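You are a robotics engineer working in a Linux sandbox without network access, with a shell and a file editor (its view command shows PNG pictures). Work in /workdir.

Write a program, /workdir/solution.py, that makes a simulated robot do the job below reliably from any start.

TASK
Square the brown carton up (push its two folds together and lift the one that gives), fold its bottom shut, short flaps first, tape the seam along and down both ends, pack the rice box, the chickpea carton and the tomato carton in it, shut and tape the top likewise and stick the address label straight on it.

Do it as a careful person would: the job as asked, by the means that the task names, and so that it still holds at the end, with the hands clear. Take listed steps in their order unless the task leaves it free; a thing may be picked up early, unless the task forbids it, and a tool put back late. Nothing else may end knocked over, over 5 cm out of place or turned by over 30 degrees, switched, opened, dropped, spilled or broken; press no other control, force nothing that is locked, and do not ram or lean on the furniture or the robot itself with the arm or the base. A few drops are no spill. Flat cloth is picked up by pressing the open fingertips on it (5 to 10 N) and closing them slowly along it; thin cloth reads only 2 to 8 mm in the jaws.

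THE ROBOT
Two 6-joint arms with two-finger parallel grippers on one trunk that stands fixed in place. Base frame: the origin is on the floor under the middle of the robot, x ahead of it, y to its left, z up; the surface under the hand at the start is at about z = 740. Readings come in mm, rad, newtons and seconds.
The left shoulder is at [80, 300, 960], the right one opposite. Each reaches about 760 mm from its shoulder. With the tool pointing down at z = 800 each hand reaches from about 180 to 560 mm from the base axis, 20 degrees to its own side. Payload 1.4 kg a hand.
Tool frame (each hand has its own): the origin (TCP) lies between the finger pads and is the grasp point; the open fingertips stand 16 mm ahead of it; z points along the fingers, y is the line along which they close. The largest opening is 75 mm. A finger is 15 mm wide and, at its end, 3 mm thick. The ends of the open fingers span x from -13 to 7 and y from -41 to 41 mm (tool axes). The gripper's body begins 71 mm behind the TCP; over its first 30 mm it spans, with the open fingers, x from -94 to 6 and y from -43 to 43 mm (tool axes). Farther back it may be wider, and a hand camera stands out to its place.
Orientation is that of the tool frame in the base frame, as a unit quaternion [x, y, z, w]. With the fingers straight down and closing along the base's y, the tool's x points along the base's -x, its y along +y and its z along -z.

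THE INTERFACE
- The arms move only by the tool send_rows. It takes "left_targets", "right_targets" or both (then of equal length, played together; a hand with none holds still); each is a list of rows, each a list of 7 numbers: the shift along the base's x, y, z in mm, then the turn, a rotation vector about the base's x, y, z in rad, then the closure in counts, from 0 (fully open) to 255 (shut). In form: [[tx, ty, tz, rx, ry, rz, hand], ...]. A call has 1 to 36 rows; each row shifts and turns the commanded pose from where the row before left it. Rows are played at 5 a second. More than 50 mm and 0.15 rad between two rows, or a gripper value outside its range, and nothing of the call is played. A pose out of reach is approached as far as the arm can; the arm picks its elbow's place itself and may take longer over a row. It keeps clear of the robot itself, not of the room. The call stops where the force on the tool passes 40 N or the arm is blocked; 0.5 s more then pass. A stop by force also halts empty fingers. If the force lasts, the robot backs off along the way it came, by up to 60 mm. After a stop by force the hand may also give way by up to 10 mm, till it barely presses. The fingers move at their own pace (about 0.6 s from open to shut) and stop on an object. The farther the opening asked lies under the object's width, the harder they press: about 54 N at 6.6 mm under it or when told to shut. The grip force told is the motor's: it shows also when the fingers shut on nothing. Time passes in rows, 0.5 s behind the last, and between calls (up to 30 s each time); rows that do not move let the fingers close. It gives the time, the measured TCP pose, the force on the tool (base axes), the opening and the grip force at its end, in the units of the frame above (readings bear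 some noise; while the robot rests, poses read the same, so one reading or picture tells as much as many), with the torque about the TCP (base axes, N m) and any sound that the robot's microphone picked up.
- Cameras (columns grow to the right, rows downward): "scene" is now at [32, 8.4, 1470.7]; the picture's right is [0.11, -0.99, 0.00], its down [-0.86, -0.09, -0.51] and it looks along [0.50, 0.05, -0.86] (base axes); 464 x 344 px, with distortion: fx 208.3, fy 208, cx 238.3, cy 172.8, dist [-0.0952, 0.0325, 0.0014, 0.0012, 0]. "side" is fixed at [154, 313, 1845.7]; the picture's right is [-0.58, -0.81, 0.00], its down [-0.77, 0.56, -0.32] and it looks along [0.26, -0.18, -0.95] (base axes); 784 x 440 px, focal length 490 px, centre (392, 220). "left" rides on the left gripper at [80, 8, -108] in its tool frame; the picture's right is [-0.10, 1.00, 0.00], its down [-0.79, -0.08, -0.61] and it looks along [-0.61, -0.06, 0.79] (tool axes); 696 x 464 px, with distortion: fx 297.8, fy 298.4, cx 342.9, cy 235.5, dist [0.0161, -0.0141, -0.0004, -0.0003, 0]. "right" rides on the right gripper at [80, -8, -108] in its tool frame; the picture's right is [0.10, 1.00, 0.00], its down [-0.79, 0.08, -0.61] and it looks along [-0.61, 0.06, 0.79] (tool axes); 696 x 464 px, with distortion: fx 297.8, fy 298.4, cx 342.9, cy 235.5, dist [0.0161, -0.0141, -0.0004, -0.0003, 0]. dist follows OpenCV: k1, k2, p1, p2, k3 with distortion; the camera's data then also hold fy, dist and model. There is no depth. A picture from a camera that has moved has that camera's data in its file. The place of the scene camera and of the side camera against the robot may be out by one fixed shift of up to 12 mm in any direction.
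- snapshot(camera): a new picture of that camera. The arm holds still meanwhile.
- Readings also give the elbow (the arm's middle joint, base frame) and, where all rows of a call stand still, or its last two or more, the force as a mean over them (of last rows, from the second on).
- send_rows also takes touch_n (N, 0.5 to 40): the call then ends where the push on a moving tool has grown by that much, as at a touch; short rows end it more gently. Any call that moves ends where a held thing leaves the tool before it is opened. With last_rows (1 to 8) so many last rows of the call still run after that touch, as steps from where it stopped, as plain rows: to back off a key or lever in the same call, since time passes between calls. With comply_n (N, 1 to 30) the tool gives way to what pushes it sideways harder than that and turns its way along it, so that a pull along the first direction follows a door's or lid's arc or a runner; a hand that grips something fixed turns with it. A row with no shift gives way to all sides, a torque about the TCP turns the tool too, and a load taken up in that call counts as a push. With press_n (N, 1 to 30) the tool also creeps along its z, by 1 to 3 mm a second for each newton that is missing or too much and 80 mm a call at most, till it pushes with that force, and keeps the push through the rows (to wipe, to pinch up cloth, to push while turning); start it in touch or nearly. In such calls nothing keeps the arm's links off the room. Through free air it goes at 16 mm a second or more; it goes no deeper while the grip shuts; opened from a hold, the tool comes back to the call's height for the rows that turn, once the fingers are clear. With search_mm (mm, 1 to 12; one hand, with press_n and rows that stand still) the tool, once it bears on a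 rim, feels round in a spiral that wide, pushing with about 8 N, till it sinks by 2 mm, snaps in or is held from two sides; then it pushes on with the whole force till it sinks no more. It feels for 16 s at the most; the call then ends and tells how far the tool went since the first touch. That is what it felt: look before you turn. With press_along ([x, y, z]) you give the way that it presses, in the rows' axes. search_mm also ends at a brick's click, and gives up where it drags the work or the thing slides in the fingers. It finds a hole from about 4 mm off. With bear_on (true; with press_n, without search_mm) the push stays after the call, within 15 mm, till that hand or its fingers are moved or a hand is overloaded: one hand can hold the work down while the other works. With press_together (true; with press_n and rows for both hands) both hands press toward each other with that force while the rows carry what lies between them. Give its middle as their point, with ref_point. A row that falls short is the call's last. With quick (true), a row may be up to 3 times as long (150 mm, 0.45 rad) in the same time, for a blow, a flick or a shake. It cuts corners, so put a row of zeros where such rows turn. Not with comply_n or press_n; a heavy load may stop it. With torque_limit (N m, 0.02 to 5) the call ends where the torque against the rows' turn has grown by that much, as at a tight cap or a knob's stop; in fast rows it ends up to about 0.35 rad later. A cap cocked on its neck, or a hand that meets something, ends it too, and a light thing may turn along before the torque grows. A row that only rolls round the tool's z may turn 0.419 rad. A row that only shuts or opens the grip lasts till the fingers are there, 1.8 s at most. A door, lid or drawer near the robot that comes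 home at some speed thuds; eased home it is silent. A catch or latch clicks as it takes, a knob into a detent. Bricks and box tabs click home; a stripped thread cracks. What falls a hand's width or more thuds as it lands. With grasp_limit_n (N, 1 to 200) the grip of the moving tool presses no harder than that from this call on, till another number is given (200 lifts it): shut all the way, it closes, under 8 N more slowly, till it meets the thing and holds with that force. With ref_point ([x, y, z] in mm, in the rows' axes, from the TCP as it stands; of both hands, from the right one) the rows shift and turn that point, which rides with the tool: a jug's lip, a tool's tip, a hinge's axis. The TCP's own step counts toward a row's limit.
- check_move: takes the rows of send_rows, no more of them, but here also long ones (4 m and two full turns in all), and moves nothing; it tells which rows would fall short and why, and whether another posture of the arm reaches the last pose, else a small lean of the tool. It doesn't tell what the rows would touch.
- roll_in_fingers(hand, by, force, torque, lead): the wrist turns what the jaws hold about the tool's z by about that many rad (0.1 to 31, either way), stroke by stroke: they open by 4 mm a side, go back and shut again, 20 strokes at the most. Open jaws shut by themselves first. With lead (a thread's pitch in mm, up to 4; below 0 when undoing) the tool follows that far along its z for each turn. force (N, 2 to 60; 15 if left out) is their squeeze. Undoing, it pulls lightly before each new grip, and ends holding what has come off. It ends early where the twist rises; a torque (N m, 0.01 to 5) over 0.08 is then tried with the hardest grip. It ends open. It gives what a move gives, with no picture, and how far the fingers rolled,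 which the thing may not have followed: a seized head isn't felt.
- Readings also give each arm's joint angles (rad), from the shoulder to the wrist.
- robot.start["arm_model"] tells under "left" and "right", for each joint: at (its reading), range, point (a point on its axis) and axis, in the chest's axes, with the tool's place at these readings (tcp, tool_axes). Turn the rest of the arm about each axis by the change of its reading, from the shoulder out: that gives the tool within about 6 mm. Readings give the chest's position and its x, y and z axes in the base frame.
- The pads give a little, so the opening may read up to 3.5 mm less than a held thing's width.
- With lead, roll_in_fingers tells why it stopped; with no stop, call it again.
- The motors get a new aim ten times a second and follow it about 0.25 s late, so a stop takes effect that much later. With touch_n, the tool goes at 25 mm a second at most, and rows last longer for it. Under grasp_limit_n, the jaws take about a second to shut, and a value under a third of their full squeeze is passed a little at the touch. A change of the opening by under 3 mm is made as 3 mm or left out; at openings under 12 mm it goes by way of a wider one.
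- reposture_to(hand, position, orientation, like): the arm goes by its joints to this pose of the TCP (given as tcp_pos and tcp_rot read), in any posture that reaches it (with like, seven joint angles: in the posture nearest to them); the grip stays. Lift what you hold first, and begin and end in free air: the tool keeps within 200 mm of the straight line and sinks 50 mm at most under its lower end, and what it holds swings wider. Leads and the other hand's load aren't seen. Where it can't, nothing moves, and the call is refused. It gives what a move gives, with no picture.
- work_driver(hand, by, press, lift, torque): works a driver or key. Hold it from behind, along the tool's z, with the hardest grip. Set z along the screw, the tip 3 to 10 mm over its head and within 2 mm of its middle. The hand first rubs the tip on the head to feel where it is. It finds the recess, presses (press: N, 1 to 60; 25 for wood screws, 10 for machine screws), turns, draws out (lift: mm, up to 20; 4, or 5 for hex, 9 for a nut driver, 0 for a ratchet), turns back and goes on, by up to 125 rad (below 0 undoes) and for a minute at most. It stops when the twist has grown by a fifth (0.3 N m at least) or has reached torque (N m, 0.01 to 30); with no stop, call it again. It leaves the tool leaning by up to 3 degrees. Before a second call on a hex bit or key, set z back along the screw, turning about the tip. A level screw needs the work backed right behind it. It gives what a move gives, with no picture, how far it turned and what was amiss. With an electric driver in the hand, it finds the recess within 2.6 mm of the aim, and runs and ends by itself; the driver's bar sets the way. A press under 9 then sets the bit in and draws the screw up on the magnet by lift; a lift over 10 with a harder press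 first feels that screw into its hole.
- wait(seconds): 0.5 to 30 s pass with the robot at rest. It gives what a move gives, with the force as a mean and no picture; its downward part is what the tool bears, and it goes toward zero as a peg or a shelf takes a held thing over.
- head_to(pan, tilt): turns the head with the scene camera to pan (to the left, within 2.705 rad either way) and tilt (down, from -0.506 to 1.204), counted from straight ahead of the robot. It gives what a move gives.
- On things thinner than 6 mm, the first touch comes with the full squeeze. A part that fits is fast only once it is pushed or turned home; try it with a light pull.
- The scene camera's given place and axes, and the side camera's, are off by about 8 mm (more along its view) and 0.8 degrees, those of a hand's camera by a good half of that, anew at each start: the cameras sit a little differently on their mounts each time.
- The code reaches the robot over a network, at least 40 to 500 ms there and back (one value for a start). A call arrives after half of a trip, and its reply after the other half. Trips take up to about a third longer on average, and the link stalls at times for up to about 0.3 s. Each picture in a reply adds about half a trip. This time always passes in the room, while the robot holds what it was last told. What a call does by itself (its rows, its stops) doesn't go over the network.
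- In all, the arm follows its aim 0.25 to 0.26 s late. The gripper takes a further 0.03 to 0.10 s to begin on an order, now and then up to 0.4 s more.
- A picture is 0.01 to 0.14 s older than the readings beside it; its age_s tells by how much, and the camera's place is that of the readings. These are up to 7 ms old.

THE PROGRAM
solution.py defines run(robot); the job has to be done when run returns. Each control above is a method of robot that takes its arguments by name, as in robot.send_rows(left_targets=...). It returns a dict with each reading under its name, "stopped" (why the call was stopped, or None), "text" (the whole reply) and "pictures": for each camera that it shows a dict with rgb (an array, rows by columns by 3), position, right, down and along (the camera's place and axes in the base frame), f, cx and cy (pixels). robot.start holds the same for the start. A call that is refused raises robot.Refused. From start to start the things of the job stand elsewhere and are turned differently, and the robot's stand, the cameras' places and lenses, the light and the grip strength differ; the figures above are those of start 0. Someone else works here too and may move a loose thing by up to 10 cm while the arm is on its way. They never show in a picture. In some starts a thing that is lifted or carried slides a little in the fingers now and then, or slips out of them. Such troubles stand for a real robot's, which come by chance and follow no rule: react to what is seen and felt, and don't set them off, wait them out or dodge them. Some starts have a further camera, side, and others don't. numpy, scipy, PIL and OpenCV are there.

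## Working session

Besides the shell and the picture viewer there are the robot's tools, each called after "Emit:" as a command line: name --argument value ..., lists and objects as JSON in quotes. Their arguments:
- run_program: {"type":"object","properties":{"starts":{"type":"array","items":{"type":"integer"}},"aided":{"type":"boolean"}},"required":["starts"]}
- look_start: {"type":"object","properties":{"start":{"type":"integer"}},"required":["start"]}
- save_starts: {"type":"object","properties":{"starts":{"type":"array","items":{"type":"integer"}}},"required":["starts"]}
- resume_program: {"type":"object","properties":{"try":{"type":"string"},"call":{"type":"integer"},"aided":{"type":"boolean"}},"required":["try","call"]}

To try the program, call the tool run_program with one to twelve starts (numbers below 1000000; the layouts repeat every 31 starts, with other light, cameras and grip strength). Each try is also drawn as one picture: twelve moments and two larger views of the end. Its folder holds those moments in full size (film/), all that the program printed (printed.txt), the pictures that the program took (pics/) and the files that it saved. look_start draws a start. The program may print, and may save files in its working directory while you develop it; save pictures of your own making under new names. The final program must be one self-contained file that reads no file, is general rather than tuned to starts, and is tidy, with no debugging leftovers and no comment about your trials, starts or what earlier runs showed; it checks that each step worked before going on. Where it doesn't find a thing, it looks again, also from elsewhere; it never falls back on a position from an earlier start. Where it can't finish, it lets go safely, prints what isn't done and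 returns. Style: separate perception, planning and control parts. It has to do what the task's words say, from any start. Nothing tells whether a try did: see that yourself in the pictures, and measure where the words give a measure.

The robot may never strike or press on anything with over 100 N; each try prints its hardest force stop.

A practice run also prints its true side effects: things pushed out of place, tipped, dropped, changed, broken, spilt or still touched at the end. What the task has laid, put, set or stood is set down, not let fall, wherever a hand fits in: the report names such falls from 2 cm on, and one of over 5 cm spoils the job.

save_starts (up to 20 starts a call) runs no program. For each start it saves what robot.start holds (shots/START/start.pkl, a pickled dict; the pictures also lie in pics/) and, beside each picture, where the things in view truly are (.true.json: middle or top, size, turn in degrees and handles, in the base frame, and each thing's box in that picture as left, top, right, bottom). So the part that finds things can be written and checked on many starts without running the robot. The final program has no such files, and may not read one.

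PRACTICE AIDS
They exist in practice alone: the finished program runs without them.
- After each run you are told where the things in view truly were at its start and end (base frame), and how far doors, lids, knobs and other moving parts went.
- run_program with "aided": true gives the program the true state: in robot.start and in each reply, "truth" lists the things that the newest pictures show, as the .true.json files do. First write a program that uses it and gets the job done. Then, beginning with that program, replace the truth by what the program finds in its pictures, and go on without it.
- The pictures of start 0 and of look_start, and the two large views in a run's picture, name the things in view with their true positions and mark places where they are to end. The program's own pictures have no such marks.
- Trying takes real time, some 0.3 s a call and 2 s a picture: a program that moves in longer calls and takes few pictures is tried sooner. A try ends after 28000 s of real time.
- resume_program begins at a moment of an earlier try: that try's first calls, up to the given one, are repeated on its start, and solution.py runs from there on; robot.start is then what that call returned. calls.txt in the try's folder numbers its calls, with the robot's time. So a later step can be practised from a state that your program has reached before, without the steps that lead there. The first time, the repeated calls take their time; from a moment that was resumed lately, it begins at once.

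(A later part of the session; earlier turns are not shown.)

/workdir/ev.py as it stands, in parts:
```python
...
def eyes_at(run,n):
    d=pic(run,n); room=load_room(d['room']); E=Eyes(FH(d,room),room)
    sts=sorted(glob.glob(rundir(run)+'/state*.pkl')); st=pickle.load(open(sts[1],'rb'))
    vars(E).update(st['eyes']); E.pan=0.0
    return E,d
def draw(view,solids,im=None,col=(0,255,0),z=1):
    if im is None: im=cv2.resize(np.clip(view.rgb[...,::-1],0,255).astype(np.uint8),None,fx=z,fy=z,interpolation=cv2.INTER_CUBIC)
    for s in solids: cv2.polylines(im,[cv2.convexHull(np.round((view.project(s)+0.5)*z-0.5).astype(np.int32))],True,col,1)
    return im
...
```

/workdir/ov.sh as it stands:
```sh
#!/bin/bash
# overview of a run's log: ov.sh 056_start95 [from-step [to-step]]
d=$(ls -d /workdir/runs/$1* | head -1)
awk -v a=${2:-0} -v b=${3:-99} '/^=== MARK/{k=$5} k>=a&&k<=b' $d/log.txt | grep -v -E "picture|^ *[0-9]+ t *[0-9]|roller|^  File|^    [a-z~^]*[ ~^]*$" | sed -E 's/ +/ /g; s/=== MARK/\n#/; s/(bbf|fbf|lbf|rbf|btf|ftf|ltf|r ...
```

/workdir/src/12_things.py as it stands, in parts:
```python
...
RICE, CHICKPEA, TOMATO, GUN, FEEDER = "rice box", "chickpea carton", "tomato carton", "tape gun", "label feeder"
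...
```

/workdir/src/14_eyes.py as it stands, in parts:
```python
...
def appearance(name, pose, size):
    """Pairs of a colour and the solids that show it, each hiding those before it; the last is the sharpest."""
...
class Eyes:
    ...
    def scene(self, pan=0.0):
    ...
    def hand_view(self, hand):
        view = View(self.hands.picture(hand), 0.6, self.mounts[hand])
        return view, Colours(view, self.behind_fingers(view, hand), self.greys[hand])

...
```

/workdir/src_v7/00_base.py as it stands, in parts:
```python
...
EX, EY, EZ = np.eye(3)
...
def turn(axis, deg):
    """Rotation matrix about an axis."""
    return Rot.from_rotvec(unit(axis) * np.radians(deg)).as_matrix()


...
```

```bash
cd /workdir; grep -B1 "saw labe" runs/077_start21{0,7}/log.txt | grep -A1 "picture left" | cut -c14-120; cat > /tmp/t6.py <<'E'
exec(open('/workdir/ev.py').read())
import sys
ims=[]
for a in sys.argv[1:]:
    r,n=a.split(':'); E,d=eyes_at(r,int(n)); view,col=E.hand_view('left'); t=d['truth'].get('address label')
    im=draw(view,[],z=1)
    if t: draw(view,[s for _,ss in appearance(FEEDER,(np.array(t['centre']),turn(EZ,t['yaw'])),None) for s in ss],im,(0,255,0))
    ims.append(im)
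while len(ims)%3: ims.append(ims[0]*0)
cv2.imwrite('/workdir/v/a.png',np.vstack([np.hstack(ims[k:k+3]) for k in range(0,len(ims),3)]))
E
python3 /tmp/t6.py 077_start209:493 077_start212:487 077_start213:497 077_start209:495 077_start212:489 077_start213:499
```

```text
t210/log.txt-514 picture left
t210/log.txt:   saw labe [600 308 -94] [0.59, 0.8] ERR [-6.4 -5.7 -8.7] 0

t210/log.txt-516 picture left
t210/log.txt:   saw labe [594 307 -96] [0.15, 0.83] ERR [-11.7  -6.5  -8.1] -1

t217/log.txt-491 picture left
t217/log.txt:   saw labe [ 540  368 -123] [0.86, 0.94] ERR [-5.4 -0.4 -0.3] 0

t217/log.txt-493 picture left
t217/log.txt:   saw labe [ 539  369 -124] [0.67, 0.91] ERR [-5.7  1.  -1.6] -1
```

View /workdir/v/a.png

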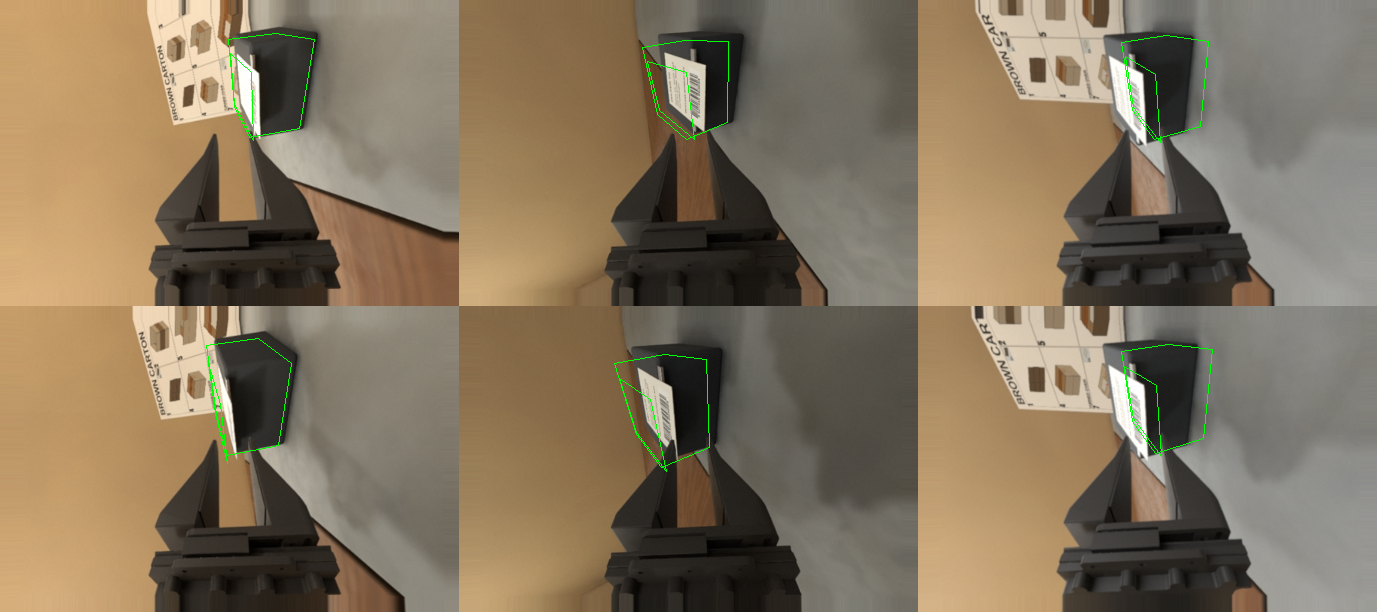

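```bash
cd /workdir; ls runs/077_start216/*scene.jpg | tail -12 | sed 's/.*\/p//; s/_.*//' | tr '\n' ' '; python3 - <<'E'
import cv2,numpy as np,glob
def g(r,n): return cv2.imread(glob.glob(f'/workdir/runs/{r}*/p{n:03d}_*.jpg')[0])
a=[cv2.resize(g('077_start212',494),(464,344)),cv2.resize(g('077_start213',504),(464,344)),cv2.resize(g('077_start212',497)[60:232,60:292],(464,344))]
f=sorted(glob.glob('/workdir/runs/077_start216/*scene.jpg'))
b=[cv2.imread(f[-4]),cv2.imread(f[-3]),cv2.imread(sorted(glob.glob('/workdir/runs/077_start214/*scene.jpg'))[-1])]
cv2.imwrite('/workdir/v/a.png',np.vstack([np.hstack(a),np.hstack(b)]))
E
./ov.sh 077_start214 3 4 1700 | sed -E 's/moved=False[^|]*\|//g; s/\([0-9 .]+\) ?//g; s/faces[^|]*\|//g'
```

```text
400 403 406 414 417 419 421 422 424 426 427 429 |# 82 step 3 stand it bottom up t 151| Standing 0.48|  SLIP [247.9 247. 246.6 236. 211.8]|   C=0 tip 0 [432.8 47.7] 88.6 skew 21 ERR [-10.1 41.5] 1.7 miss 42 lw=64 rw=64|   C=0 tip 0 [432.6 47.7] 88.5 skew 20 |!!! Dropped('the carton has left the hands')| C=0 tip 0 [432.8 47.7] 88.5 skew 20 | Standing 0.39|  SLIP [249. 247.8 247.9 247.2 227.7]|   C=1 tip 0 [613.8 -87.6] 66.6 skew 5 ERR [43.9 -4.4] 2.6 miss 185 lw=84 rw=84|   C=1 tip 0 [614.8 -86.5] 66.8 skew 6 |!!! Dropped('the carton has left the hands')| C=0 tip 90 [564.4 -81.7] 66.5 skew 2 
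# 112 step 4 fold the short bottom flaps t 212| Standing -7.12|!!! Failure('no way found for standing')| C=0 tip 90 [564.5 -81.7] 66.4 skew 2 | Standing -7.14|!!! Failure('no way found for standing')| C=0 tip 90 [564.4 -81.6] 66.3 skew 2 | Standing -7.17|!!! Failure('no way found for standing')|!!! , k, name); J.persist(step, tries)| return step()| self.transfer(lambda: Standing(room, self.workplace.standing))| H, = self.hands, self.approach(planner)| = planner().checked()| raise Failure("no way found for " + type(self).__name__.lower())|<run_path>.Failure: no way found for standing||
```

View /workdir/v/a.png

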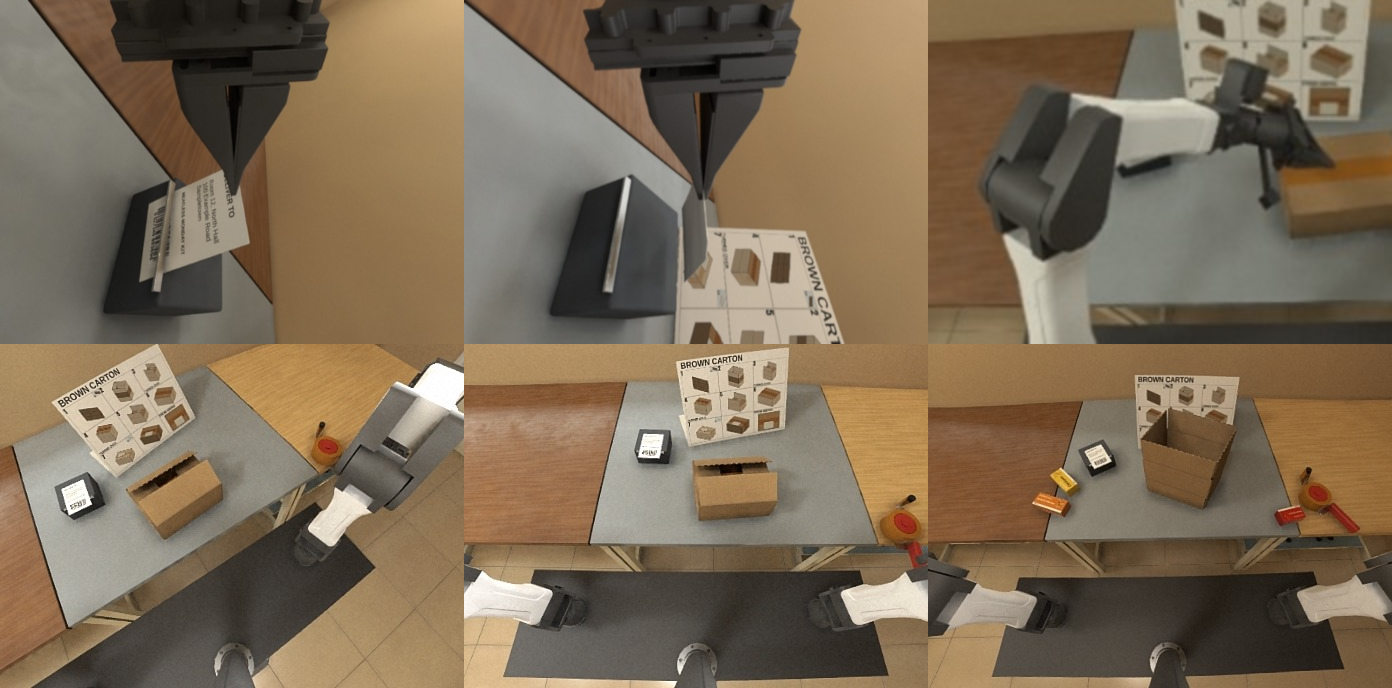

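```bash
cd /workdir && wc src/*.py && ls && cat mk.sh e.py
```

```text
   133    715   4866 src/00_base.py
   179   1271  10015 src/05_camera.py
   148    878   6488 src/10_shapes.py
   171   1245   9267 src/12_things.py
   309   2155  16778 src/14_eyes.py
   650   4200  33039 src/15_plans.py
   166    916   7850 src/20_control.py
   734   3373  34286 src/30_job.py
    16     61    535 src/40_run.py
  2506  14814 123124 total
__pycache__
bo.sh
crop.py
dev.py
dry.py
dryall.sh
e.py
e1.py
e_full.py
e_gun.py
e_r.py
ed.py
ev.py
exp_head.py
kin.py
lg.sh
lib.py
mk.sh
ov.sh
p1.py
p2.py
p3.py
p4.py
p5.py
pics
plib.py
ptest.py
rl.sh
runs
shots
show.py
solution.py
src
src_old
src_v2
src_v3
src_v4
src_v5
src_v6
src_v7
start0
t1.py
t10.py
t11.py
t12.py
t13.py
t14.py
t15.py
t16.py
t17.py
t18.py
t19.py
t2.py
t20.py
t21.py
t22.py
t23.py
t24.py
t25.py
t26.py
t27.py
t28.py
t29.py
t3.py
t30.py
t31.py
t32.py
t33.py
t34.py
t35.py
t36.py
t37.py
t38.py
t39.py
t4.py
t40.py
t41.py
t42.py
t43.py
t44.py
t45.py
t46.py
t47.py
t48.py
t49.py
t5.py
t6.py
t60.py
t61.py
t62.py
t63.py
t64.py
t65.py
t66.py
t67.py
t68.py
t69.py
t7.py
t70.py
t8.py
t9.py
tools_mont.py
v
#!/bin/bash
cd /workdir; cat src/*.py dev.py e.py > solution.py; python3 -m py_compile solution.py
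def exp(robot):
    steps(Job(robot), tries=1 if DRY else 3)
```

```bash
cd /workdir && cat src/30_job.py | head -420
```

```text
# ---------------------------------------------------------------- control: the steps of the job

class Job:
    """Each step looks first at what is there, so that it can be tried again."""

    def __init__(self, robot):
        self.room = Room()
        self.hands = Hands(robot, self.room)
        self.eyes = Eyes(self.hands, self.room)
        self.holding = {}  # hand: the thing's name, the grasp and where the thing was taken
        self.packing = {}  # the grasp and the pitch of each item that has been on its way into the carton
        self.gun_home = self.workplace = self.turning = None

    def steps(self):
        return [("find the things", self.survey),
                ("make room", self.make_room),
                ("square the carton", self.square),
                ("stand it bottom up", self.stand),
                ("fold the short bottom flaps", self.fold_short),
                ("fold the long bottom flaps", self.fold_long),
                ("tape the bottom", self.tape),
                ("turn the carton over", self.turn_over),
                ("spread the short top flaps", self.spread),
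                *[("pack the " + name, lambda name=name: self.pack(name)) for name in ITEMS],
                ("shut the top", self.shut_top),
                ("tape the top", self.tape),
                ("stick the label on", self.label)]

    def persist(self, step, tries=3):
        """Tries a step again where it fails; a slip counts as half a try."""
        while True:
            try:
                return step()
            except (Failure, self.hands.robot.Refused) as failure:
                print('!!!', repr(failure))  # DEV
                tries -= 0.5 if isinstance(failure, Dropped) else 1
                if tries <= 0:
                    raise
                self.let_go()

    def let_go(self):
        """Puts back what the hands hold, takes them away, and looks for what fell from them and for the carton."""
        H = self.hands
        for hand in HANDS:
            p, R = H.pose(hand)
            if np.linalg.norm(p - REST[hand][0]) > 30:
                H.go(hand, (p - R[:, 2] * 20 + EZ * 35, R), speed=80)
                H.settle(hand)
        for hand in HANDS:
            if len(H.held[hand]):
                with contextlib.suppress(Dropped):
                    self.put(hand, self.holding[hand][2])
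        self.rest(*HANDS)
        while self.holding:
            name, _, self.room.poses[name] = self.holding.popitem()[1]
            self.eyes.on_table(name)
        if self.workplace:
            self.eyes.find_carton()

    def rest(self, *hands):
        for hand in hands:
            if np.linalg.norm(self.hands.pose(hand)[0] - REST[hand][0]) > 30:
                self.hands.settle(hand)
                self.hands.move(hand, REST[hand])

    def survey(self):
        for hand in HANDS:
            if hand not in self.eyes.mounts:
                self.eyes.check_hand(hand)
        self.rest(*HANDS)
        self.eyes.survey()

    # ---- things in one hand

    def reach_for(self, name, planner):
        """Brings the hand over a thing, looking twice on the way. Gives the plan and the tool's pose for the grasp."""
        H, hand = self.hands, HAND_FOR[name]
        H.set_opening(hand, 60 if name == GUN else 75)
        for _ in range(3):
            plan = planner().checked()
            H.move(hand, drawn_back(compose(self.room.poses[name], plan.grasp), 75))
            seen = self.eyes.close_up(hand, name)
            if seen is not None:
                H.go(hand, drawn_back(compose(seen, plan.grasp), 48), speed=120, rest=1)
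                H.settle(hand)
                seen = self.eyes.close_up(hand, name)
            if seen is not None:
                return plan, compose(seen, plan.grasp)
            self.rest(hand)
            self.eyes.find(name)
        raise Failure("the %s is not under the hand" % name)

    def pick(self, name, planner):
        """Takes a thing by the grasp of a plan, which is made anew if the thing is not where it was. Gives the plan."""
        H, room, hand = self.hands, self.room, HAND_FOR[name]
        plan, tool = self.reach_for(name, planner)
        reached = H.go(hand, drawn_back(tool, 35), tool, speed=80, rest=1)
        width = H.grip(hand, 0, rest=4, grasp_limit_n=200 if name == GUN else 45) if reached else 0
        if name in ITEMS and abs(width + 1 - room.sizes[name][2]) < 5:
            room.lay_on_side(name)
        elif abs(width + 1 - 2 * room.parts(name)[0].half[1]) < 7:
            if name == GUN and self.gun_home is None:
                self.gun_home = room.poses[GUN]
            self.holding[hand] = name, plan.grasp, room.poses.pop(name)
            p, R = inverse(plan.grasp)
            H.load(hand, room.spheres(name, (p, R)), [(EZ * GUN_WEIGHT, p + R @ GUN_MASS_CENTRE) if name == GUN else (EZ * 2.5, p)])
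            H.go(hand, raised(tool, 70), speed=120)
            return plan
        H.grip(hand, 75)
        H.go(hand, raised(tool, 75))
        raise Failure("the %s is not in the fingers as it should be" % name)

    def set_down(self, hand, tool, opening):
        """Lowers what the hand holds till it rests, and opens."""
        H = self.hands
        H.go(hand, raised(tool, 12), speed=120, rest=1)
        H.settle(hand)
        H.go(hand, raised(tool, -22), touch_n=4)
        print('   rests', H.pose(hand)[0][2] - tool[0][2])  # DEV
        H.load(hand)
        H.set_opening(hand, opening)
        H.go(hand, H.pose(hand), rest=3)
        del self.holding[hand]

    def put(self, hand, place):
        H, (name, grasp, _) = self.hands, self.holding[hand]
        tool = compose(place, grasp)
        H.move(hand, raised(tool, 65))
        self.set_down(hand, tool, 60 if name == GUN else 75)
        self.room.poses[name] = place
        H.go(hand, raised(tool, 75), speed=150)
        H.settle(hand)

    def relocate(self, name, planner):
        self.put(HAND_FOR[name], self.pick(name, planner).place)
        self.rest(HAND_FOR[name])
        self.eyes.find(name)

    def clear_away(self, name, keep_clear):
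        room = self.room
        if clearance(keep_clear, [part.moved(room.poses[name]) for part in room.parts(name)]) < 12:
            self.relocate(name, lambda: parking(room, name, working_grasps(room, name), keep_clear, for_now=True))

    def make_room(self):
        room = self.room
        self.workplace = fittest((Workplace(room, *place) for place in Workplace.PLACES), 0.5).checked()
        print('   workplace', np.append(self.workplace.flat.centre[:2], self.workplace.flat.psi))  # DEV
        keep_clear = self.workplace.keep_clear
        self.clear_away(CHICKPEA, keep_clear)
        self.clear_away(RICE, keep_clear)
        try:
            for_gun = parking(room, GUN, [TAPING_GRASP], keep_clear).place
        except Failure:
            for_gun = parking(room.imagined(room.carton, TOMATO), GUN, [TAPING_GRASP], keep_clear, for_now=True).place
        self.clear_away(TOMATO, np.vstack([keep_clear, room.spheres(GUN, for_gun) + vec(0, 0, 0, 20)]))
        self.clear_away(GUN, keep_clear)

    def draw_near(self, name, wanted):
        """Slides a thing that lies out of a grasp's reach towards the arm."""
        H, hand = self.hands, HAND_FOR[name]
        plan = Fetching(self.room, name, wanted).checked()
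        H.set_opening(hand, 0)
        H.move(hand, raised(plan.path[0], 50))
        level = self.touch_down(hand, plan.path[0])
        H.go(hand, pressed(raised(plan.path[0], level), plan.PUSH), speed=40, rest=1)
        H.go(hand, *[raised(pose, level) + ([(plan.pull, TIP)],) for pose in plan.path], speed=50, rest=1)
        p, R = H.pose(hand)
        H.go(hand, (p + EZ * 10, plan.path[-1][1]), (p + EZ * 70, plan.path[-1][1]), speed=120)
        self.rest(hand)
        self.eyes.find(name)

    def ready(self, name, wanted):
        """Looks for a thing and, if none of the wanted grasps can take it there, brings it where one can."""
        room = self.room
        self.eyes.find(name)
        for _ in range(4):
            if best_fitness(room, name, room.poses[name], wanted) > 0.15:
                return
            try:
                parking(room, name, wanted, Workplace.ZONE, for_now=True)
            except Failure:
                self.draw_near(name, wanted)
            else:
                self.relocate(name, lambda: parking(room, name, wanted, Workplace.ZONE, for_now=True))
        raise Failure("the %s cannot be taken" % name)

    def return_gun(self):
        room = self.room
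        if self.gun_home is None:
            return
        for shift in range(0, 200, 20):
            place = room.carton.but(xy=room.carton.centre + EY * shift, psi=90 if shift else room.carton.psi)
            if clearance(room.spheres(GUN, self.gun_home), place.parts()) > 35:
                break
        self.bring(place)
        self.rest(*HANDS)
        self.ready(GUN, [g for g in grasps_of(room, GUN) if grasp_fitness(room, GUN, self.gun_home, g) > 0.1] or grasps_of(room, GUN))
        self.relocate(GUN, lambda: Moving(room, GUN, self.gun_home))
        if np.linalg.norm(room.poses[GUN][0] - self.gun_home[0]) > 30:
            raise Failure("the tape gun is not back in its place")

    # ---- the carton

    def confirm(self, *states):
        """Finds the carton, with the arms out of the way if need be; it has to be in the first of these states."""
        if self.eyes.find_carton(*states) != 0:
            self.rest(*HANDS)
            found = self.eyes.find_carton(*states)
            if found != 0:
                raise Failure("the carton is not to be seen" if found is None else "the carton has not followed")

    def approach(self, planner):
        """Takes the hands to where a plan for the carton begins; plans anew if the carton is not where it was."""
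        H = self.hands
        for tried in range(3):
            plan = planner().checked()
            for hand, path in plan.paths.items():
                H.set_opening(hand, plan.opening)
                H.move(hand, path[0])
            if tried == 2 or not self.eyes.carton_moved():
                return plan
            self.rest(*HANDS)
            self.confirm()

    def touch_down(self, hand, pose):
        """Brings a fingertip down on what lies at that pose; gives how much higher its readings are there."""
        H = self.hands
        H.go(hand, raised(pose, 20), speed=120, rest=1)
        H.settle(hand)
        H.go(hand, raised(pose, -22), touch_n=4)
        return H.pose(hand)[0][2] - pose[0][2]

    def drag(self, goal):
        H = self.hands
        paths = self.approach(lambda: Dragging(self.room, goal)).paths
        level = {h: self.touch_down(h, paths[h][1]) for h in HANDS}
        print('   level', level)  # DEV
        H.play({h: [pressed(raised(pose, level[h]), 6) for pose in paths[h][1:-1]] for h in HANDS}, speed=60, rest=1)
        H.play({h: paths[h][-1:] for h in HANDS}, speed=120)
        H.settle(*HANDS)
        self.confirm(between(self.room.carton, goal, 0.8))

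    def square(self):
        H, room = self.hands, self.room
        if not room.carton.flat:
            return
        self.confirm()
        for _ in range(3):
            if room.carton.distance(self.workplace.flat) > 25:
                self.drag(self.workplace.flat)
        plan = self.approach(lambda: Squaring(room))
        left = plan.carton.left
        H.set_opening("right", 4)
        level = self.touch_down("left", plan.outside("left"))
        H.bear("left", raised(plan.outside("left"), level), 3)
        level = self.touch_down("right", plan.outside("right"))
        H.go("right", raised(plan.outside("right"), level + 2.5))
        H.shift("right", left * (2 * plan.OUTSIDE + 30), touch_n=4)
        drift = {h: H.tip(h) - plan.fold(h, 0) - left * SIDE[h] * 3 for h in HANDS}
        print('   drift', drift, level, 'span', H.span())  # DEV

        def squeeze(*steps, **options):
            H.play({h: [plan.squeezing(h, drift[h], *step) for step in steps] for h in HANDS}, **options)
            print('   span %.1f of %.1f' % (H.span(), plan.span(steps[-1][0])))  # DEV
            if steps[-1][0] < 30 and H.span() < plan.span(steps[-1][0]) - 18:
                raise Failure("a fingertip slipped over its fold")

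        for steps in (((0, 0), (0, 5)), ((2, 8), (6, 11)), ((12, 15), (18, 19))):
            squeeze(*steps, speed=15, rest=1)
        squeeze((20, 6), (30, 5), (45, 5), speed=70)
        squeeze((60, 4), (75, 4), (90, 4), speed=70)
        H.go("right", plan.bending(drift["right"], 90, 7), plan.bending(drift["right"], 104, 8), speed=30)
        p, R = H.pose("left")
        H.go("left", (p + EZ * 8, R), (p + left * 40 + EZ * 60, R), speed=120)
        opened = room.carton = plan.carton.but(flat=False, xy=plan.carton.centre + left * (drift["left"] @ left))
        self.rest("left")
        H.go("right", *[plan.bending(drift["right"], *step) for step in ((112, 7), (120, 6), (plan.BEYOND, 4))],
             speed=60, rest=2)
        H.go("right", *[plan.bending(drift["right"], *step) for step in ((120, 4), (110, 4), (100, 3), (97, 0, 15))], speed=60)
        H.shift("right", EZ * 30 - left * 60, speed=100)
        H.settle("right")
        self.confirm(opened, plan.carton)

    def transfer(self, planner):
        """Clamps the carton between the hands and takes it to the plan's goal."""
        H, plan = self.hands, self.approach(planner)
        (start, end), before = plan.ends, self.room.carton
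        H.play(plan.paths, speed=60)
        tumbling = plan.goal.tip != before.tip
        if H.carry([start, raised(start, 5)] + plan.way + [raised(end, k) for k in (4, 0, -2, -4)], plan.force, plan.SLACK):
            H.play({h: [plan.at(h, raised(end, -4), 6), plan.at(h, end, plan.OUTSIDE + 12)] for h in HANDS}, speed=40)
            H.settle(*HANDS)
            self.confirm(plan.goal, *plan.goal.other_ways_up() * tumbling)
            return
        line, middle = unit(H.tip("left") - H.tip("right")) * vec(1, 1, 0), (H.tip("left") + H.tip("right")) / 2
        H.play({h: [(H.pose(h)[0] + line * SIDE[h] * 75, H.pose(h)[1])] for h in HANDS}, speed=120, rest=3)
        H.settle(*HANDS)
        states = [c.but(xy=middle, psi=heading(line)) for c in [before] + before.other_ways_up() * tumbling]
        self.eyes.find_carton(*states)
        self.rest(*HANDS)
        self.eyes.find_carton(*states)
        raise Dropped("the carton has left the hands")

    def bring(self, goal):
        for _ in range(2):
            if self.room.carton.distance(goal) > 22:
                self.transfer(lambda: (Standing if goal.limp else Carrying)(self.room, goal))

    def bring_for(self, planner, places, enough):
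        """Leaves the carton where it is if a plan fits there, or else brings it to the first place where one does."""
        room = self.room
        cartons = [room.carton] + [room.carton.but(xy=xy, psi=psi) for xy, psi in places if xy[0] > room.edge + 65]
        self.bring(fittest((planner(room.imagined(carton)) for carton in cartons), enough).carton)
        self.rest(*HANDS)

    def tumble(self, planner, start, goal):
        """Gives the carton a quarter turn, from where it is if that is about the start and the hands can do it there."""
        room = self.room
        if room.carton.distance(start) > 70 or planner(room.imagined(room.carton, GUN, *ITEMS), goal).fit < 0.15:
            self.bring(start)
        if planner(room, goal).fit < 0.15:
            keep_clear = np.vstack([Workplace.ZONE, planner(room.imagined(room.carton, GUN, *ITEMS), goal).spheres()])
            for name in (*ITEMS, GUN):
                self.clear_away(name, keep_clear)
        self.transfer(lambda: planner(room, goal))

    def stand(self):
        room, place = self.room, self.workplace
        if room.carton.tip == 0:
            self.tumble(Standing, place.side, place.standing)

    def turn_over(self):
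        room = self.room
        if room.carton.tip == 90:
            self.turning = fittest((Turning(room, xy) for xy in Turning.PLACES), 0.55).checked()
            self.tumble(Carrying, self.turning.first, self.turning.side)
        if room.carton.tip != 270:
            self.tumble(Carrying, self.turning.side.but(tip=room.carton.tip), self.turning.upright)

    # ---- flaps

    def arrived(self, hand, pose, what):
        if self.hands.pose(hand)[0][2] > pose[0][2] + 20:
            raise Failure("a %s flap did not go down" % what)

    def fold_short(self):
        H, room, angles = self.hands, self.room, np.linspace(-22, 152, 11)
        for _ in range(2):
            if abs(room.carton.skew) > 7 or Creasing(room, angles).fit < 0.1:
                self.transfer(lambda: Standing(room, self.workplace.standing))
        paths = self.approach(lambda: Creasing(room, angles)).paths
        H.play(paths, speed=80)
        for hand in HANDS:
            self.arrived(hand, paths[hand][-1], "short")
            H.go(hand, *short_flap_path(hand, room.carton, Creasing.HOME), speed=60, rest=1)
            self.eyes.peek()  # DEV
            H.go(hand, paths[hand][-1], speed=80)
        H.play({h: paths[h][-2:3:-2] + [raised(paths[h][2], 50)] for h in HANDS}, speed=120)
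        H.settle(*HANDS)
        self.confirm(room.carton.but(short=Carton.CREASED))

    def fold_long(self):
        room = self.room
        if max(room.carton.long) == 0:
            self.bring_for(Closing, Taping.PLACES, 0.6)
        for away in (-1, 1):
            if room.carton.long[away > 0] == 0:
                self.bring_for(lambda imagined: Bending(imagined, away), Taping.PLACES, 0.25)
                self.bend(away)
            if room.carton.long[away > 0] < Carton.FOLDED:
                self.fold(HeldFolding if away > 0 and room.carton.tip == 90 else lambda r: Folding(r, away))

    def fold(self, planner):
        H = self.hands
        self.bring_for(planner, Taping.PLACES, 0.25)
        plan = self.approach(lambda: planner(self.room))
        if "right" in plan.paths:
            down = plan.paths["right"]
            H.go("right", down[1], pressed(down[2], 4), speed=60)
            H.bear("right", down[3], 10)
        H.go("left", plan.paths["left"][1], *plan.arc, speed=70)
        self.crease(plan)

    def bend(self, away):
        H, plan = self.hands, self.approach(lambda: Bending(self.room, away))
        H.go("left", plan.at(0), speed=60, rest=1)
        width = H.grip("left", 0, rest=4, grasp_limit_n=200)
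        self.eyes.peek()  # DEV
        if width > 8:
            H.grip("left", plan.opening)
            H.go("left", plan.at(0, 55), speed=80)
            raise Failure("a long flap is not between the fingers")
        H.go("left", *[plan.at(angle) for angle in plan.ANGLES], speed=50, rest=2)
        self.eyes.peek()  # DEV
        H.go("left", plan.at(58), plan.at(Carton.BENT), speed=60)
        H.grip("left", 36)
        H.go("left", plan.at(Carton.BENT, 55), speed=80)
        H.settle("left")
        self.rest("left")
        self.confirm(plan.carton.with_long_flap(away, Carton.BENT), plan.carton)

    def crease(self, plan):
        """Presses a long flap home and lets it go."""
        H, pose = self.hands, plan.arc[-1][:2]
        H.bear("left", pose, 10)
        self.eyes.peek()  # DEV
        self.arrived("left", pose, "long")
        if H.pose("left")[0][2] < pose[0][2] - 22:
            raise Failure("a long flap is not under the fingertips")
        H.play({hand: [H.goal[hand], raised(H.goal[hand], 80)] for hand in plan.paths}, speed=120)
        H.settle(*plan.paths)
        self.rest(*HANDS)
        self.confirm(plan.carton.with_long_flap(plan.away, Carton.FOLDED))
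        if self.room.carton.distance(plan.carton) > 45:
            self.room.carton = self.room.carton.with_long_flap(plan.away, Carton.BENT)
            raise Failure("the carton has slid from under the fingertips")

    def spread(self):
```

```bash
cd /workdir && sed -n '420,740p' src/30_job.py; cat src/40_run.py
```

```text
    def spread(self):
        H, room = self.hands, self.room
        if room.carton.short == 0:
            self.bring_for(Filling, Filling.PLACES, 0.6)
        paths = self.approach(lambda: Spreading(room)).paths
        H.play(paths, speed=90, rest=1)
        H.play({h: [raised(paths[h][-2], 20), raised(paths[h][-3], 70)] for h in HANDS}, speed=120)
        H.settle(*HANDS)
        before, room.carton = room.carton, room.carton.but(short=Carton.SPREAD)
        self.rest(*HANDS)
        self.confirm(room.carton, before)

    def shut_top(self):
        if self.room.carton.long[0] == 0:
            self.fold_over_items()
        self.fold_long()

    def fold_over_items(self):
        """The items leave room to crease the left short flap only; the right one is held till a long flap covers it."""
        H, room = self.hands, self.room
        paths = self.approach(lambda: Creasing(room, np.linspace(-76, 85, 10), 28)).paths
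        c = room.carton
        hold, deep = short_flap_path("right", c, [97], 28)[0], short_flap_path("left", c, (100, 118, 135, 152) + Creasing.HOME)
        plan = Folding(room.imagined(c.but(short=Carton.CREASED)), -1, 0, -25, hold).checked()
        H.play(paths, speed=90)
        H.go("right", hold, speed=50)
        H.bear("right", hold, 15)
        self.arrived("right", hold, "short")
        H.go("left", *deep, speed=70, rest=2)
        self.eyes.peek()  # DEV
        H.go("left", *deep[::-1], raised(short_flap_path("left", c, [60])[0], 70), speed=120)
        H.settle("left")
        room.carton = plan.carton
        H.move("left", plan.paths["left"][0])
        H.go("left", plan.paths["left"][1], speed=70)
        H.play({"left": plan.arc[:4], "right": plan.against(H.goal["right"], 15)[:4]}, speed=70)
        self.eyes.peek()  # DEV
        H.go("right", hold, (hold[0] - hold[1][:, 2] * 140, hold[1]), speed=140)
        H.settle("right")
        H.go("left", *plan.arc[4:], speed=70)
        self.crease(plan)

    # ---- packing

    def pack(self, name):
        H, room, hand = self.hands, self.room, HAND_FOR[name]
        if name in self.packing and not self.eyes.on_table(name) and self.packed(name):
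            return
        self.ready(name, working_grasps(room, name))
        self.confirm()
        if max(option[0] for option in Packing.options(room, name)) < 0.2:
            self.bring_for(Filling, Filling.PLACES, 0.6)
        self.packing[name] = self.pick(name, lambda: Packing(room, name)).choice
        way = Packing.way(room, name, *self.packing[name])
        H.move(hand, way[0])
        if self.eyes.carton_moved():
            raise Failure("the carton is no longer where it was")
        H.go(hand, *way[1:-1], speed=110)
        self.set_down(hand, way[-1], H.opening(hand) + 8)
        H.go(hand, *way[-2:0:-1], speed=120)
        H.settle(hand)
        if not self.packed(name):
            raise Failure("the %s is not in the carton" % name)

    def packed(self, name):
        """Looks into the carton for an item."""
        hand, c = HAND_FOR[name], self.room.carton
        self.hands.move(hand, Packing.way(self.room, name, *self.packing[name])[1])
        share = self.eyes.share(hand, COLOUR_OF[name], c.inside().corners())
        print('   share', name, round(share, 3))  # DEV
        self.rest(hand)
        self.confirm()
        if share < 0.02 or self.room.carton.distance(c) > 40:
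            return False
        self.room.poses.pop(name, None)
        return True

    # ---- tape and label

    def tape(self):
        H, room = self.hands, self.room
        self.bring_for(Taping, Taping.PLACES, 0.5)
        self.ready(GUN, [TAPING_GRASP])
        self.confirm()
        self.pick(GUN, lambda: Taking(room, GUN, TAPING_GRASP))
        strip = Strip(H, self.eyes, Taping(room).checked())
        strip.run()
        self.put("right", self.holding["right"][2])
        self.rest("right")
        self.eyes.find(GUN)
        self.confirm(room.carton, room.carton.untaped())
        if self.eyes.taped_share() < 0.9:
            raise Failure("the tape does not cover the seam")

    def take_label(self, plan):
        H = self.hands
        H.set_opening("left", 26)
        H.move("left", plan.taking(self.room.poses[FEEDER], 60, 30))
        label = self.eyes.close_up("left", FEEDER)
        if label is None:
            raise Failure("the label is not before the hand")
        H.go("left", plan.taking(label, 35), speed=80, rest=1)
        H.settle("left")
        label = self.eyes.close_up("left", FEEDER) or label
        for back in (0, 5, 9):
            H.go("left", plan.taking(label, back), speed=50, rest=1)
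            if H.grip("left", 0, grasp_limit_n=20) < 2:
                break
            H.grip("left", 26)
        H.go("left", plan.taking(label, back, 25), speed=30)
        H.go("left", plan.taking(label, back, 90), speed=60)
        if self.eyes.share("left", "white", FEEDER_PARTS[1].moved(label).corners()) > 0.5:
            H.grip("left", 26)
            raise Failure("the label has not come off")

    def label(self):
        H, room = self.hands, self.room
        self.confirm()
        if self.eyes.find_label() is not None:
            return
        self.eyes.find(FEEDER)
        plan = Labelling(room).checked()
        self.take_label(plan)
        H.move("left", plan.laying(100))
        H.go("left", plan.laying(70, -13), speed=60, rest=1)
        H.settle("left")
        H.picture("scene")  # DEV
        H.go("left", *[plan.laying(z, -13 * min(z / 48, 1) ** 2) for z in (60, 45, 30, 15, 6)], speed=40)
        H.picture("scene")  # DEV
        H.set_opening("right", 0)
        H.move("right", raised(plan.pressing(-35, 0), 40))
        level = self.touch_down("right", plan.pressing(-35, 0))
        H.go("right", pressed(raised(plan.pressing(-35, 0), level), 5), speed=40)
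        H.grip("left", 14)
        H.go("left", plan.laying(8, 30), speed=20)
        H.go("left", plan.laying(40, 80), speed=80)
        self.rest("left")
        H.picture("scene")  # DEV
        for spot in ((-42, 22), (-42, -22), (0, -22), (0, 22), (42, 22), (42, -22)):
            H.shift("right", EZ * 22, speed=100)
            H.go("right", raised(plan.pressing(*spot), level + 12), speed=100)
            H.go("right", raised(plan.pressing(*spot), level - 12), touch_n=4)
            H.goal["right"] = H.pose("right")
        H.shift("right", EZ * 50, speed=100)
        self.rest("right")
        self.confirm()
        if self.eyes.find_label() is None:
            raise Failure("the label is not on the carton")


class Strip:
    """Lays one strip of tape with the gun that the right hand holds."""

    def __init__(self, hands, eyes, plan):
        self.hands, self.eyes, self.plan = hands, eyes, plan
        self.begun = False

    def run(self):
        H = self.hands
        self.begin()
        try:
            self.first_half()
            self.second_half()
        except Failure:
            H.play({hand: [H.pose(hand)] for hand in HANDS}, speed=80)
            self.free_left()
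            H.settle("right")
            H.go("right", self.plan.off(H.pose("right")), speed=120)
            raise
        self.cut()

    def free_left(self):
        """Lifts the left hand off the carton and takes it away."""
        H = self.hands
        if np.linalg.norm(H.pose("left")[0] - REST["left"][0]) > 30:
            H.go("left", H.goal["left"], raised(H.goal["left"], 45), speed=100)
            H.settle("left")
            H.move("left", REST["left"])

    def roll(self, *steps, **options):
        """Low on a wall the tape may part on the end of the other strip, which does no harm."""
        self.hands.go("right", *[self.plan.at(*step) for step in steps], **options)
        roller(self, self.plan)  # DEV
        if self.begun and steps[-1][1] > -35 and "snap" in self.hands.heard():
            raise Failure("the tape has parted")

    def steady(self, step):
        """Brings the free roller to a place, against the pull of the tape."""
        self.roll(step, speed=40, rest=1)
        self.hands.settle("right")
        self.roll(step, speed=40, rest=1)

    def miss(self, along, height):
        return self.plan.roller(self.hands.pose("right")) - vec(along, 0, height)

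    def correct(self, axis, along, height):
        """Corrects the roller's readings on one axis by the place where it is known to touch; gives by how much."""
        miss = self.miss(along, height)
        self.plan.offset[axis] += miss[axis]
        if abs(self.plan.offset[axis] - self.plan.USUAL_OFFSET[axis]) > 33 or np.linalg.norm(miss) > 42:
            raise Failure("the roller is not on the carton")
        return abs(miss[axis])

    def feel(self, axis, step):
        """Pushes the roller against the carton till it stays where it is expected."""
        for _ in range(3):
            self.roll(step, speed=30, rest=1)
            if self.correct(axis, *step[:2]) < 8:
                return
        raise Failure("the carton gives way to the roller")

    def line_up(self):
        """Corrects the roller's readings by where it is seen."""
        plan = self.plan
        roller = plan.roller(self.hands.pose("right"))
        seen = self.eyes.find_roller(plan.carton, plan.carton.point(*roller + EZ * plan.carton.rim))
        if seen is not None:
            plan.offset[:2] += roller[:2] - seen

    def begin(self):
        """Finds the roller's height on the table, holds the long flaps down and sets the roller in line with the seam."""
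        H, plan = self.hands, self.plan
        H.move("right", plan.beside(60))
        H.go("right", plan.beside(18), speed=80, rest=1)
        H.settle("right")
        H.go("right", plan.beside(-35), touch_n=4)
        plan.offset[2] += plan.roller(H.pose("right"))[2] - plan.roller(plan.beside(0))[2]
        roller(self, self.plan)  # DEV
        self.line_up()
        H.go("right", plan.beside(30), plan.at(-plan.WALL - 45, 10, plan.FIRST_NOSE), speed=100, rest=1)
        H.settle("right")
        H.set_opening("left", 75)
        H.move("left", plan.on_seam(80, 56))
        H.go("left", plan.on_seam(48, 47), *[pressed(plan.on_seam(z, tilt), force) for z, tilt, force in
                                             ((25, 42, 4), (2, 40, 10))], speed=50)
        H.bear("left", plan.on_seam(0, 40), 16)
        self.roll((-plan.WALL - 22, 0, plan.FIRST_NOSE), speed=80, rest=1)
        self.line_up()

    def lay(self, start, end, speed):
        """Rolls on to the end. If the tape is not heard to run, the roller is set on anew at the start, and harder."""
        back = unit(vec(*start[3])) * (-10, 10)
        for harder in (1.0, 1.3):
            if harder > 1:
                print('   NO RIP')  # DEV
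                self.roll(*[(*np.add(step[:2], back), step[2]) for step in (end, start)], start[:3], speed=40)
                self.roll((*start[:3], np.multiply(start[3], harder)), speed=30, rest=1)
            push = np.multiply(end[3], harder)
            self.roll((*end[:3], push), speed=speed, rest=1)
            sounds, short = self.hands.heard(), self.miss(*end[:2])[2]
            if end[1] < start[1] and short > 3:
                self.roll((end[0], end[1] - min(short, 20), end[2], push), speed=speed, rest=1)
                sounds += self.hands.heard()
            if "rip" in (sounds if self.begun else sounds.rpartition("snap")[2]):
                self.begun = True
                return
        raise Failure("the tape does not run")

    def first_half(self):
        H, plan, r = self.hands, self.plan, ROLLER_RADIUS
        wall, tail, nose, corner = -plan.WALL, -plan.TAIL, plan.FIRST_NOSE, -Carton.END + 16
        self.roll((wall - 22, 0, nose), (wall - 22, tail, nose), speed=80, rest=1)
        self.roll((wall + 6, tail, nose), speed=30)
        self.feel(0, (wall, tail, nose, plan.RIGHT_WALL))
        self.lay((wall, tail, nose, plan.RIGHT_WALL), (wall, -12, nose, plan.RIGHT_WALL), 22)
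        self.roll((wall, -6, nose, (4, 0)), (wall, -2, nose, (1, 0)), speed=30)
        for height in (r + 12, r + 24):
            self.roll((wall - 2, height, nose), (corner + 5, height - 2, nose), speed=40, rest=1)
            if self.miss(corner, height)[0] > -9:
                break
        self.roll((corner + 5, r - 4, nose), speed=30, rest=1)
        self.feel(2, (corner, r, nose, plan.TOP))
        self.line_up()
        self.lay((corner, r, nose, plan.TOP), self.stop(0), 40)
        self.eyes.peek()  # DEV
        H.go("left", plan.on_seam(5, 40), plan.on_seam(60, 50), speed=100)
        H.settle("left")
        H.room.carton = plan.carton.taped()
        H.move("left", REST["left"])

    def stop(self, k):
        along, nose = self.plan.stops[k]
        return along, ROLLER_RADIUS, nose, self.plan.TOP

    def second_half(self):
        H, plan, r = self.hands, self.plan, ROLLER_RADIUS
        end, wall, level = Carton.END, plan.WALL, plan.level
        self.roll(self.stop(1), speed=60)
        for k in range(1, len(plan.stops)):
            if k > 1:
                self.lay(self.stop(k - 1), self.stop(k), 50)
            self.feel(2, self.stop(k))
            self.line_up()
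        H.set_opening("left", 0)
        H.move("left", raised(plan.hold, 35))
        H.go("left", plan.hold, pressed(plan.hold, 18), speed=50, rest=1)
        self.roll((end - 6, r, level, plan.TOP), speed=30)
        self.roll((end - 4, r, level, (0, 1)), (wall + 10, r + 2, level - 3), speed=40)
        top, bottom = (wall, -19, level - 7, plan.LEFT_WALL), (wall, -plan.TAIL, level - 13, plan.LEFT_WALL)
        self.steady((wall + 12, *top[1:3]))
        H.play({"left": [plan.bracing(plan.hold)], "right": [plan.at(wall - 3, *top[1:3])]}, speed=30)
        self.feel(0, top)
        self.eyes.peek()  # DEV
        self.lay(top, bottom, 22)
        self.eyes.peek()  # DEV
        H.play({"left": [pressed(plan.hold, 18)], "right": [plan.at(wall + 10, *bottom[1:3])]}, speed=40)
        self.free_left()

    def cut(self):
        """Drawn away from the wall, the tape parts at the blade."""
        wall, tail = self.plan.WALL, self.plan.TAIL
        self.hands.go("right", *[self.plan.at(*step) for step in (
            (wall + 20, -tail, 50), (wall + 60, 20 - tail, 35), (wall + 60, 70, 20))], speed=120)
        print('   cut:', self.hands.heard())  # DEV
        self.hands.settle("right")


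def run(robot):
    job = Job(robot)
    steps = job.steps()
    for k, (_, step) in enumerate(steps):
        try:
            job.persist(step)
        except Exception as failure:
            print("Not done: %s (%s)." % ("; ".join(name for name, _ in steps[k:]), failure))
            break
    for what, step in (("clear the hands", job.let_go), ("put the tape gun back", job.return_gun)):
        try:
            job.persist(step)
        except Exception as failure:
            print("Not done: %s (%s)." % (what, failure))
```

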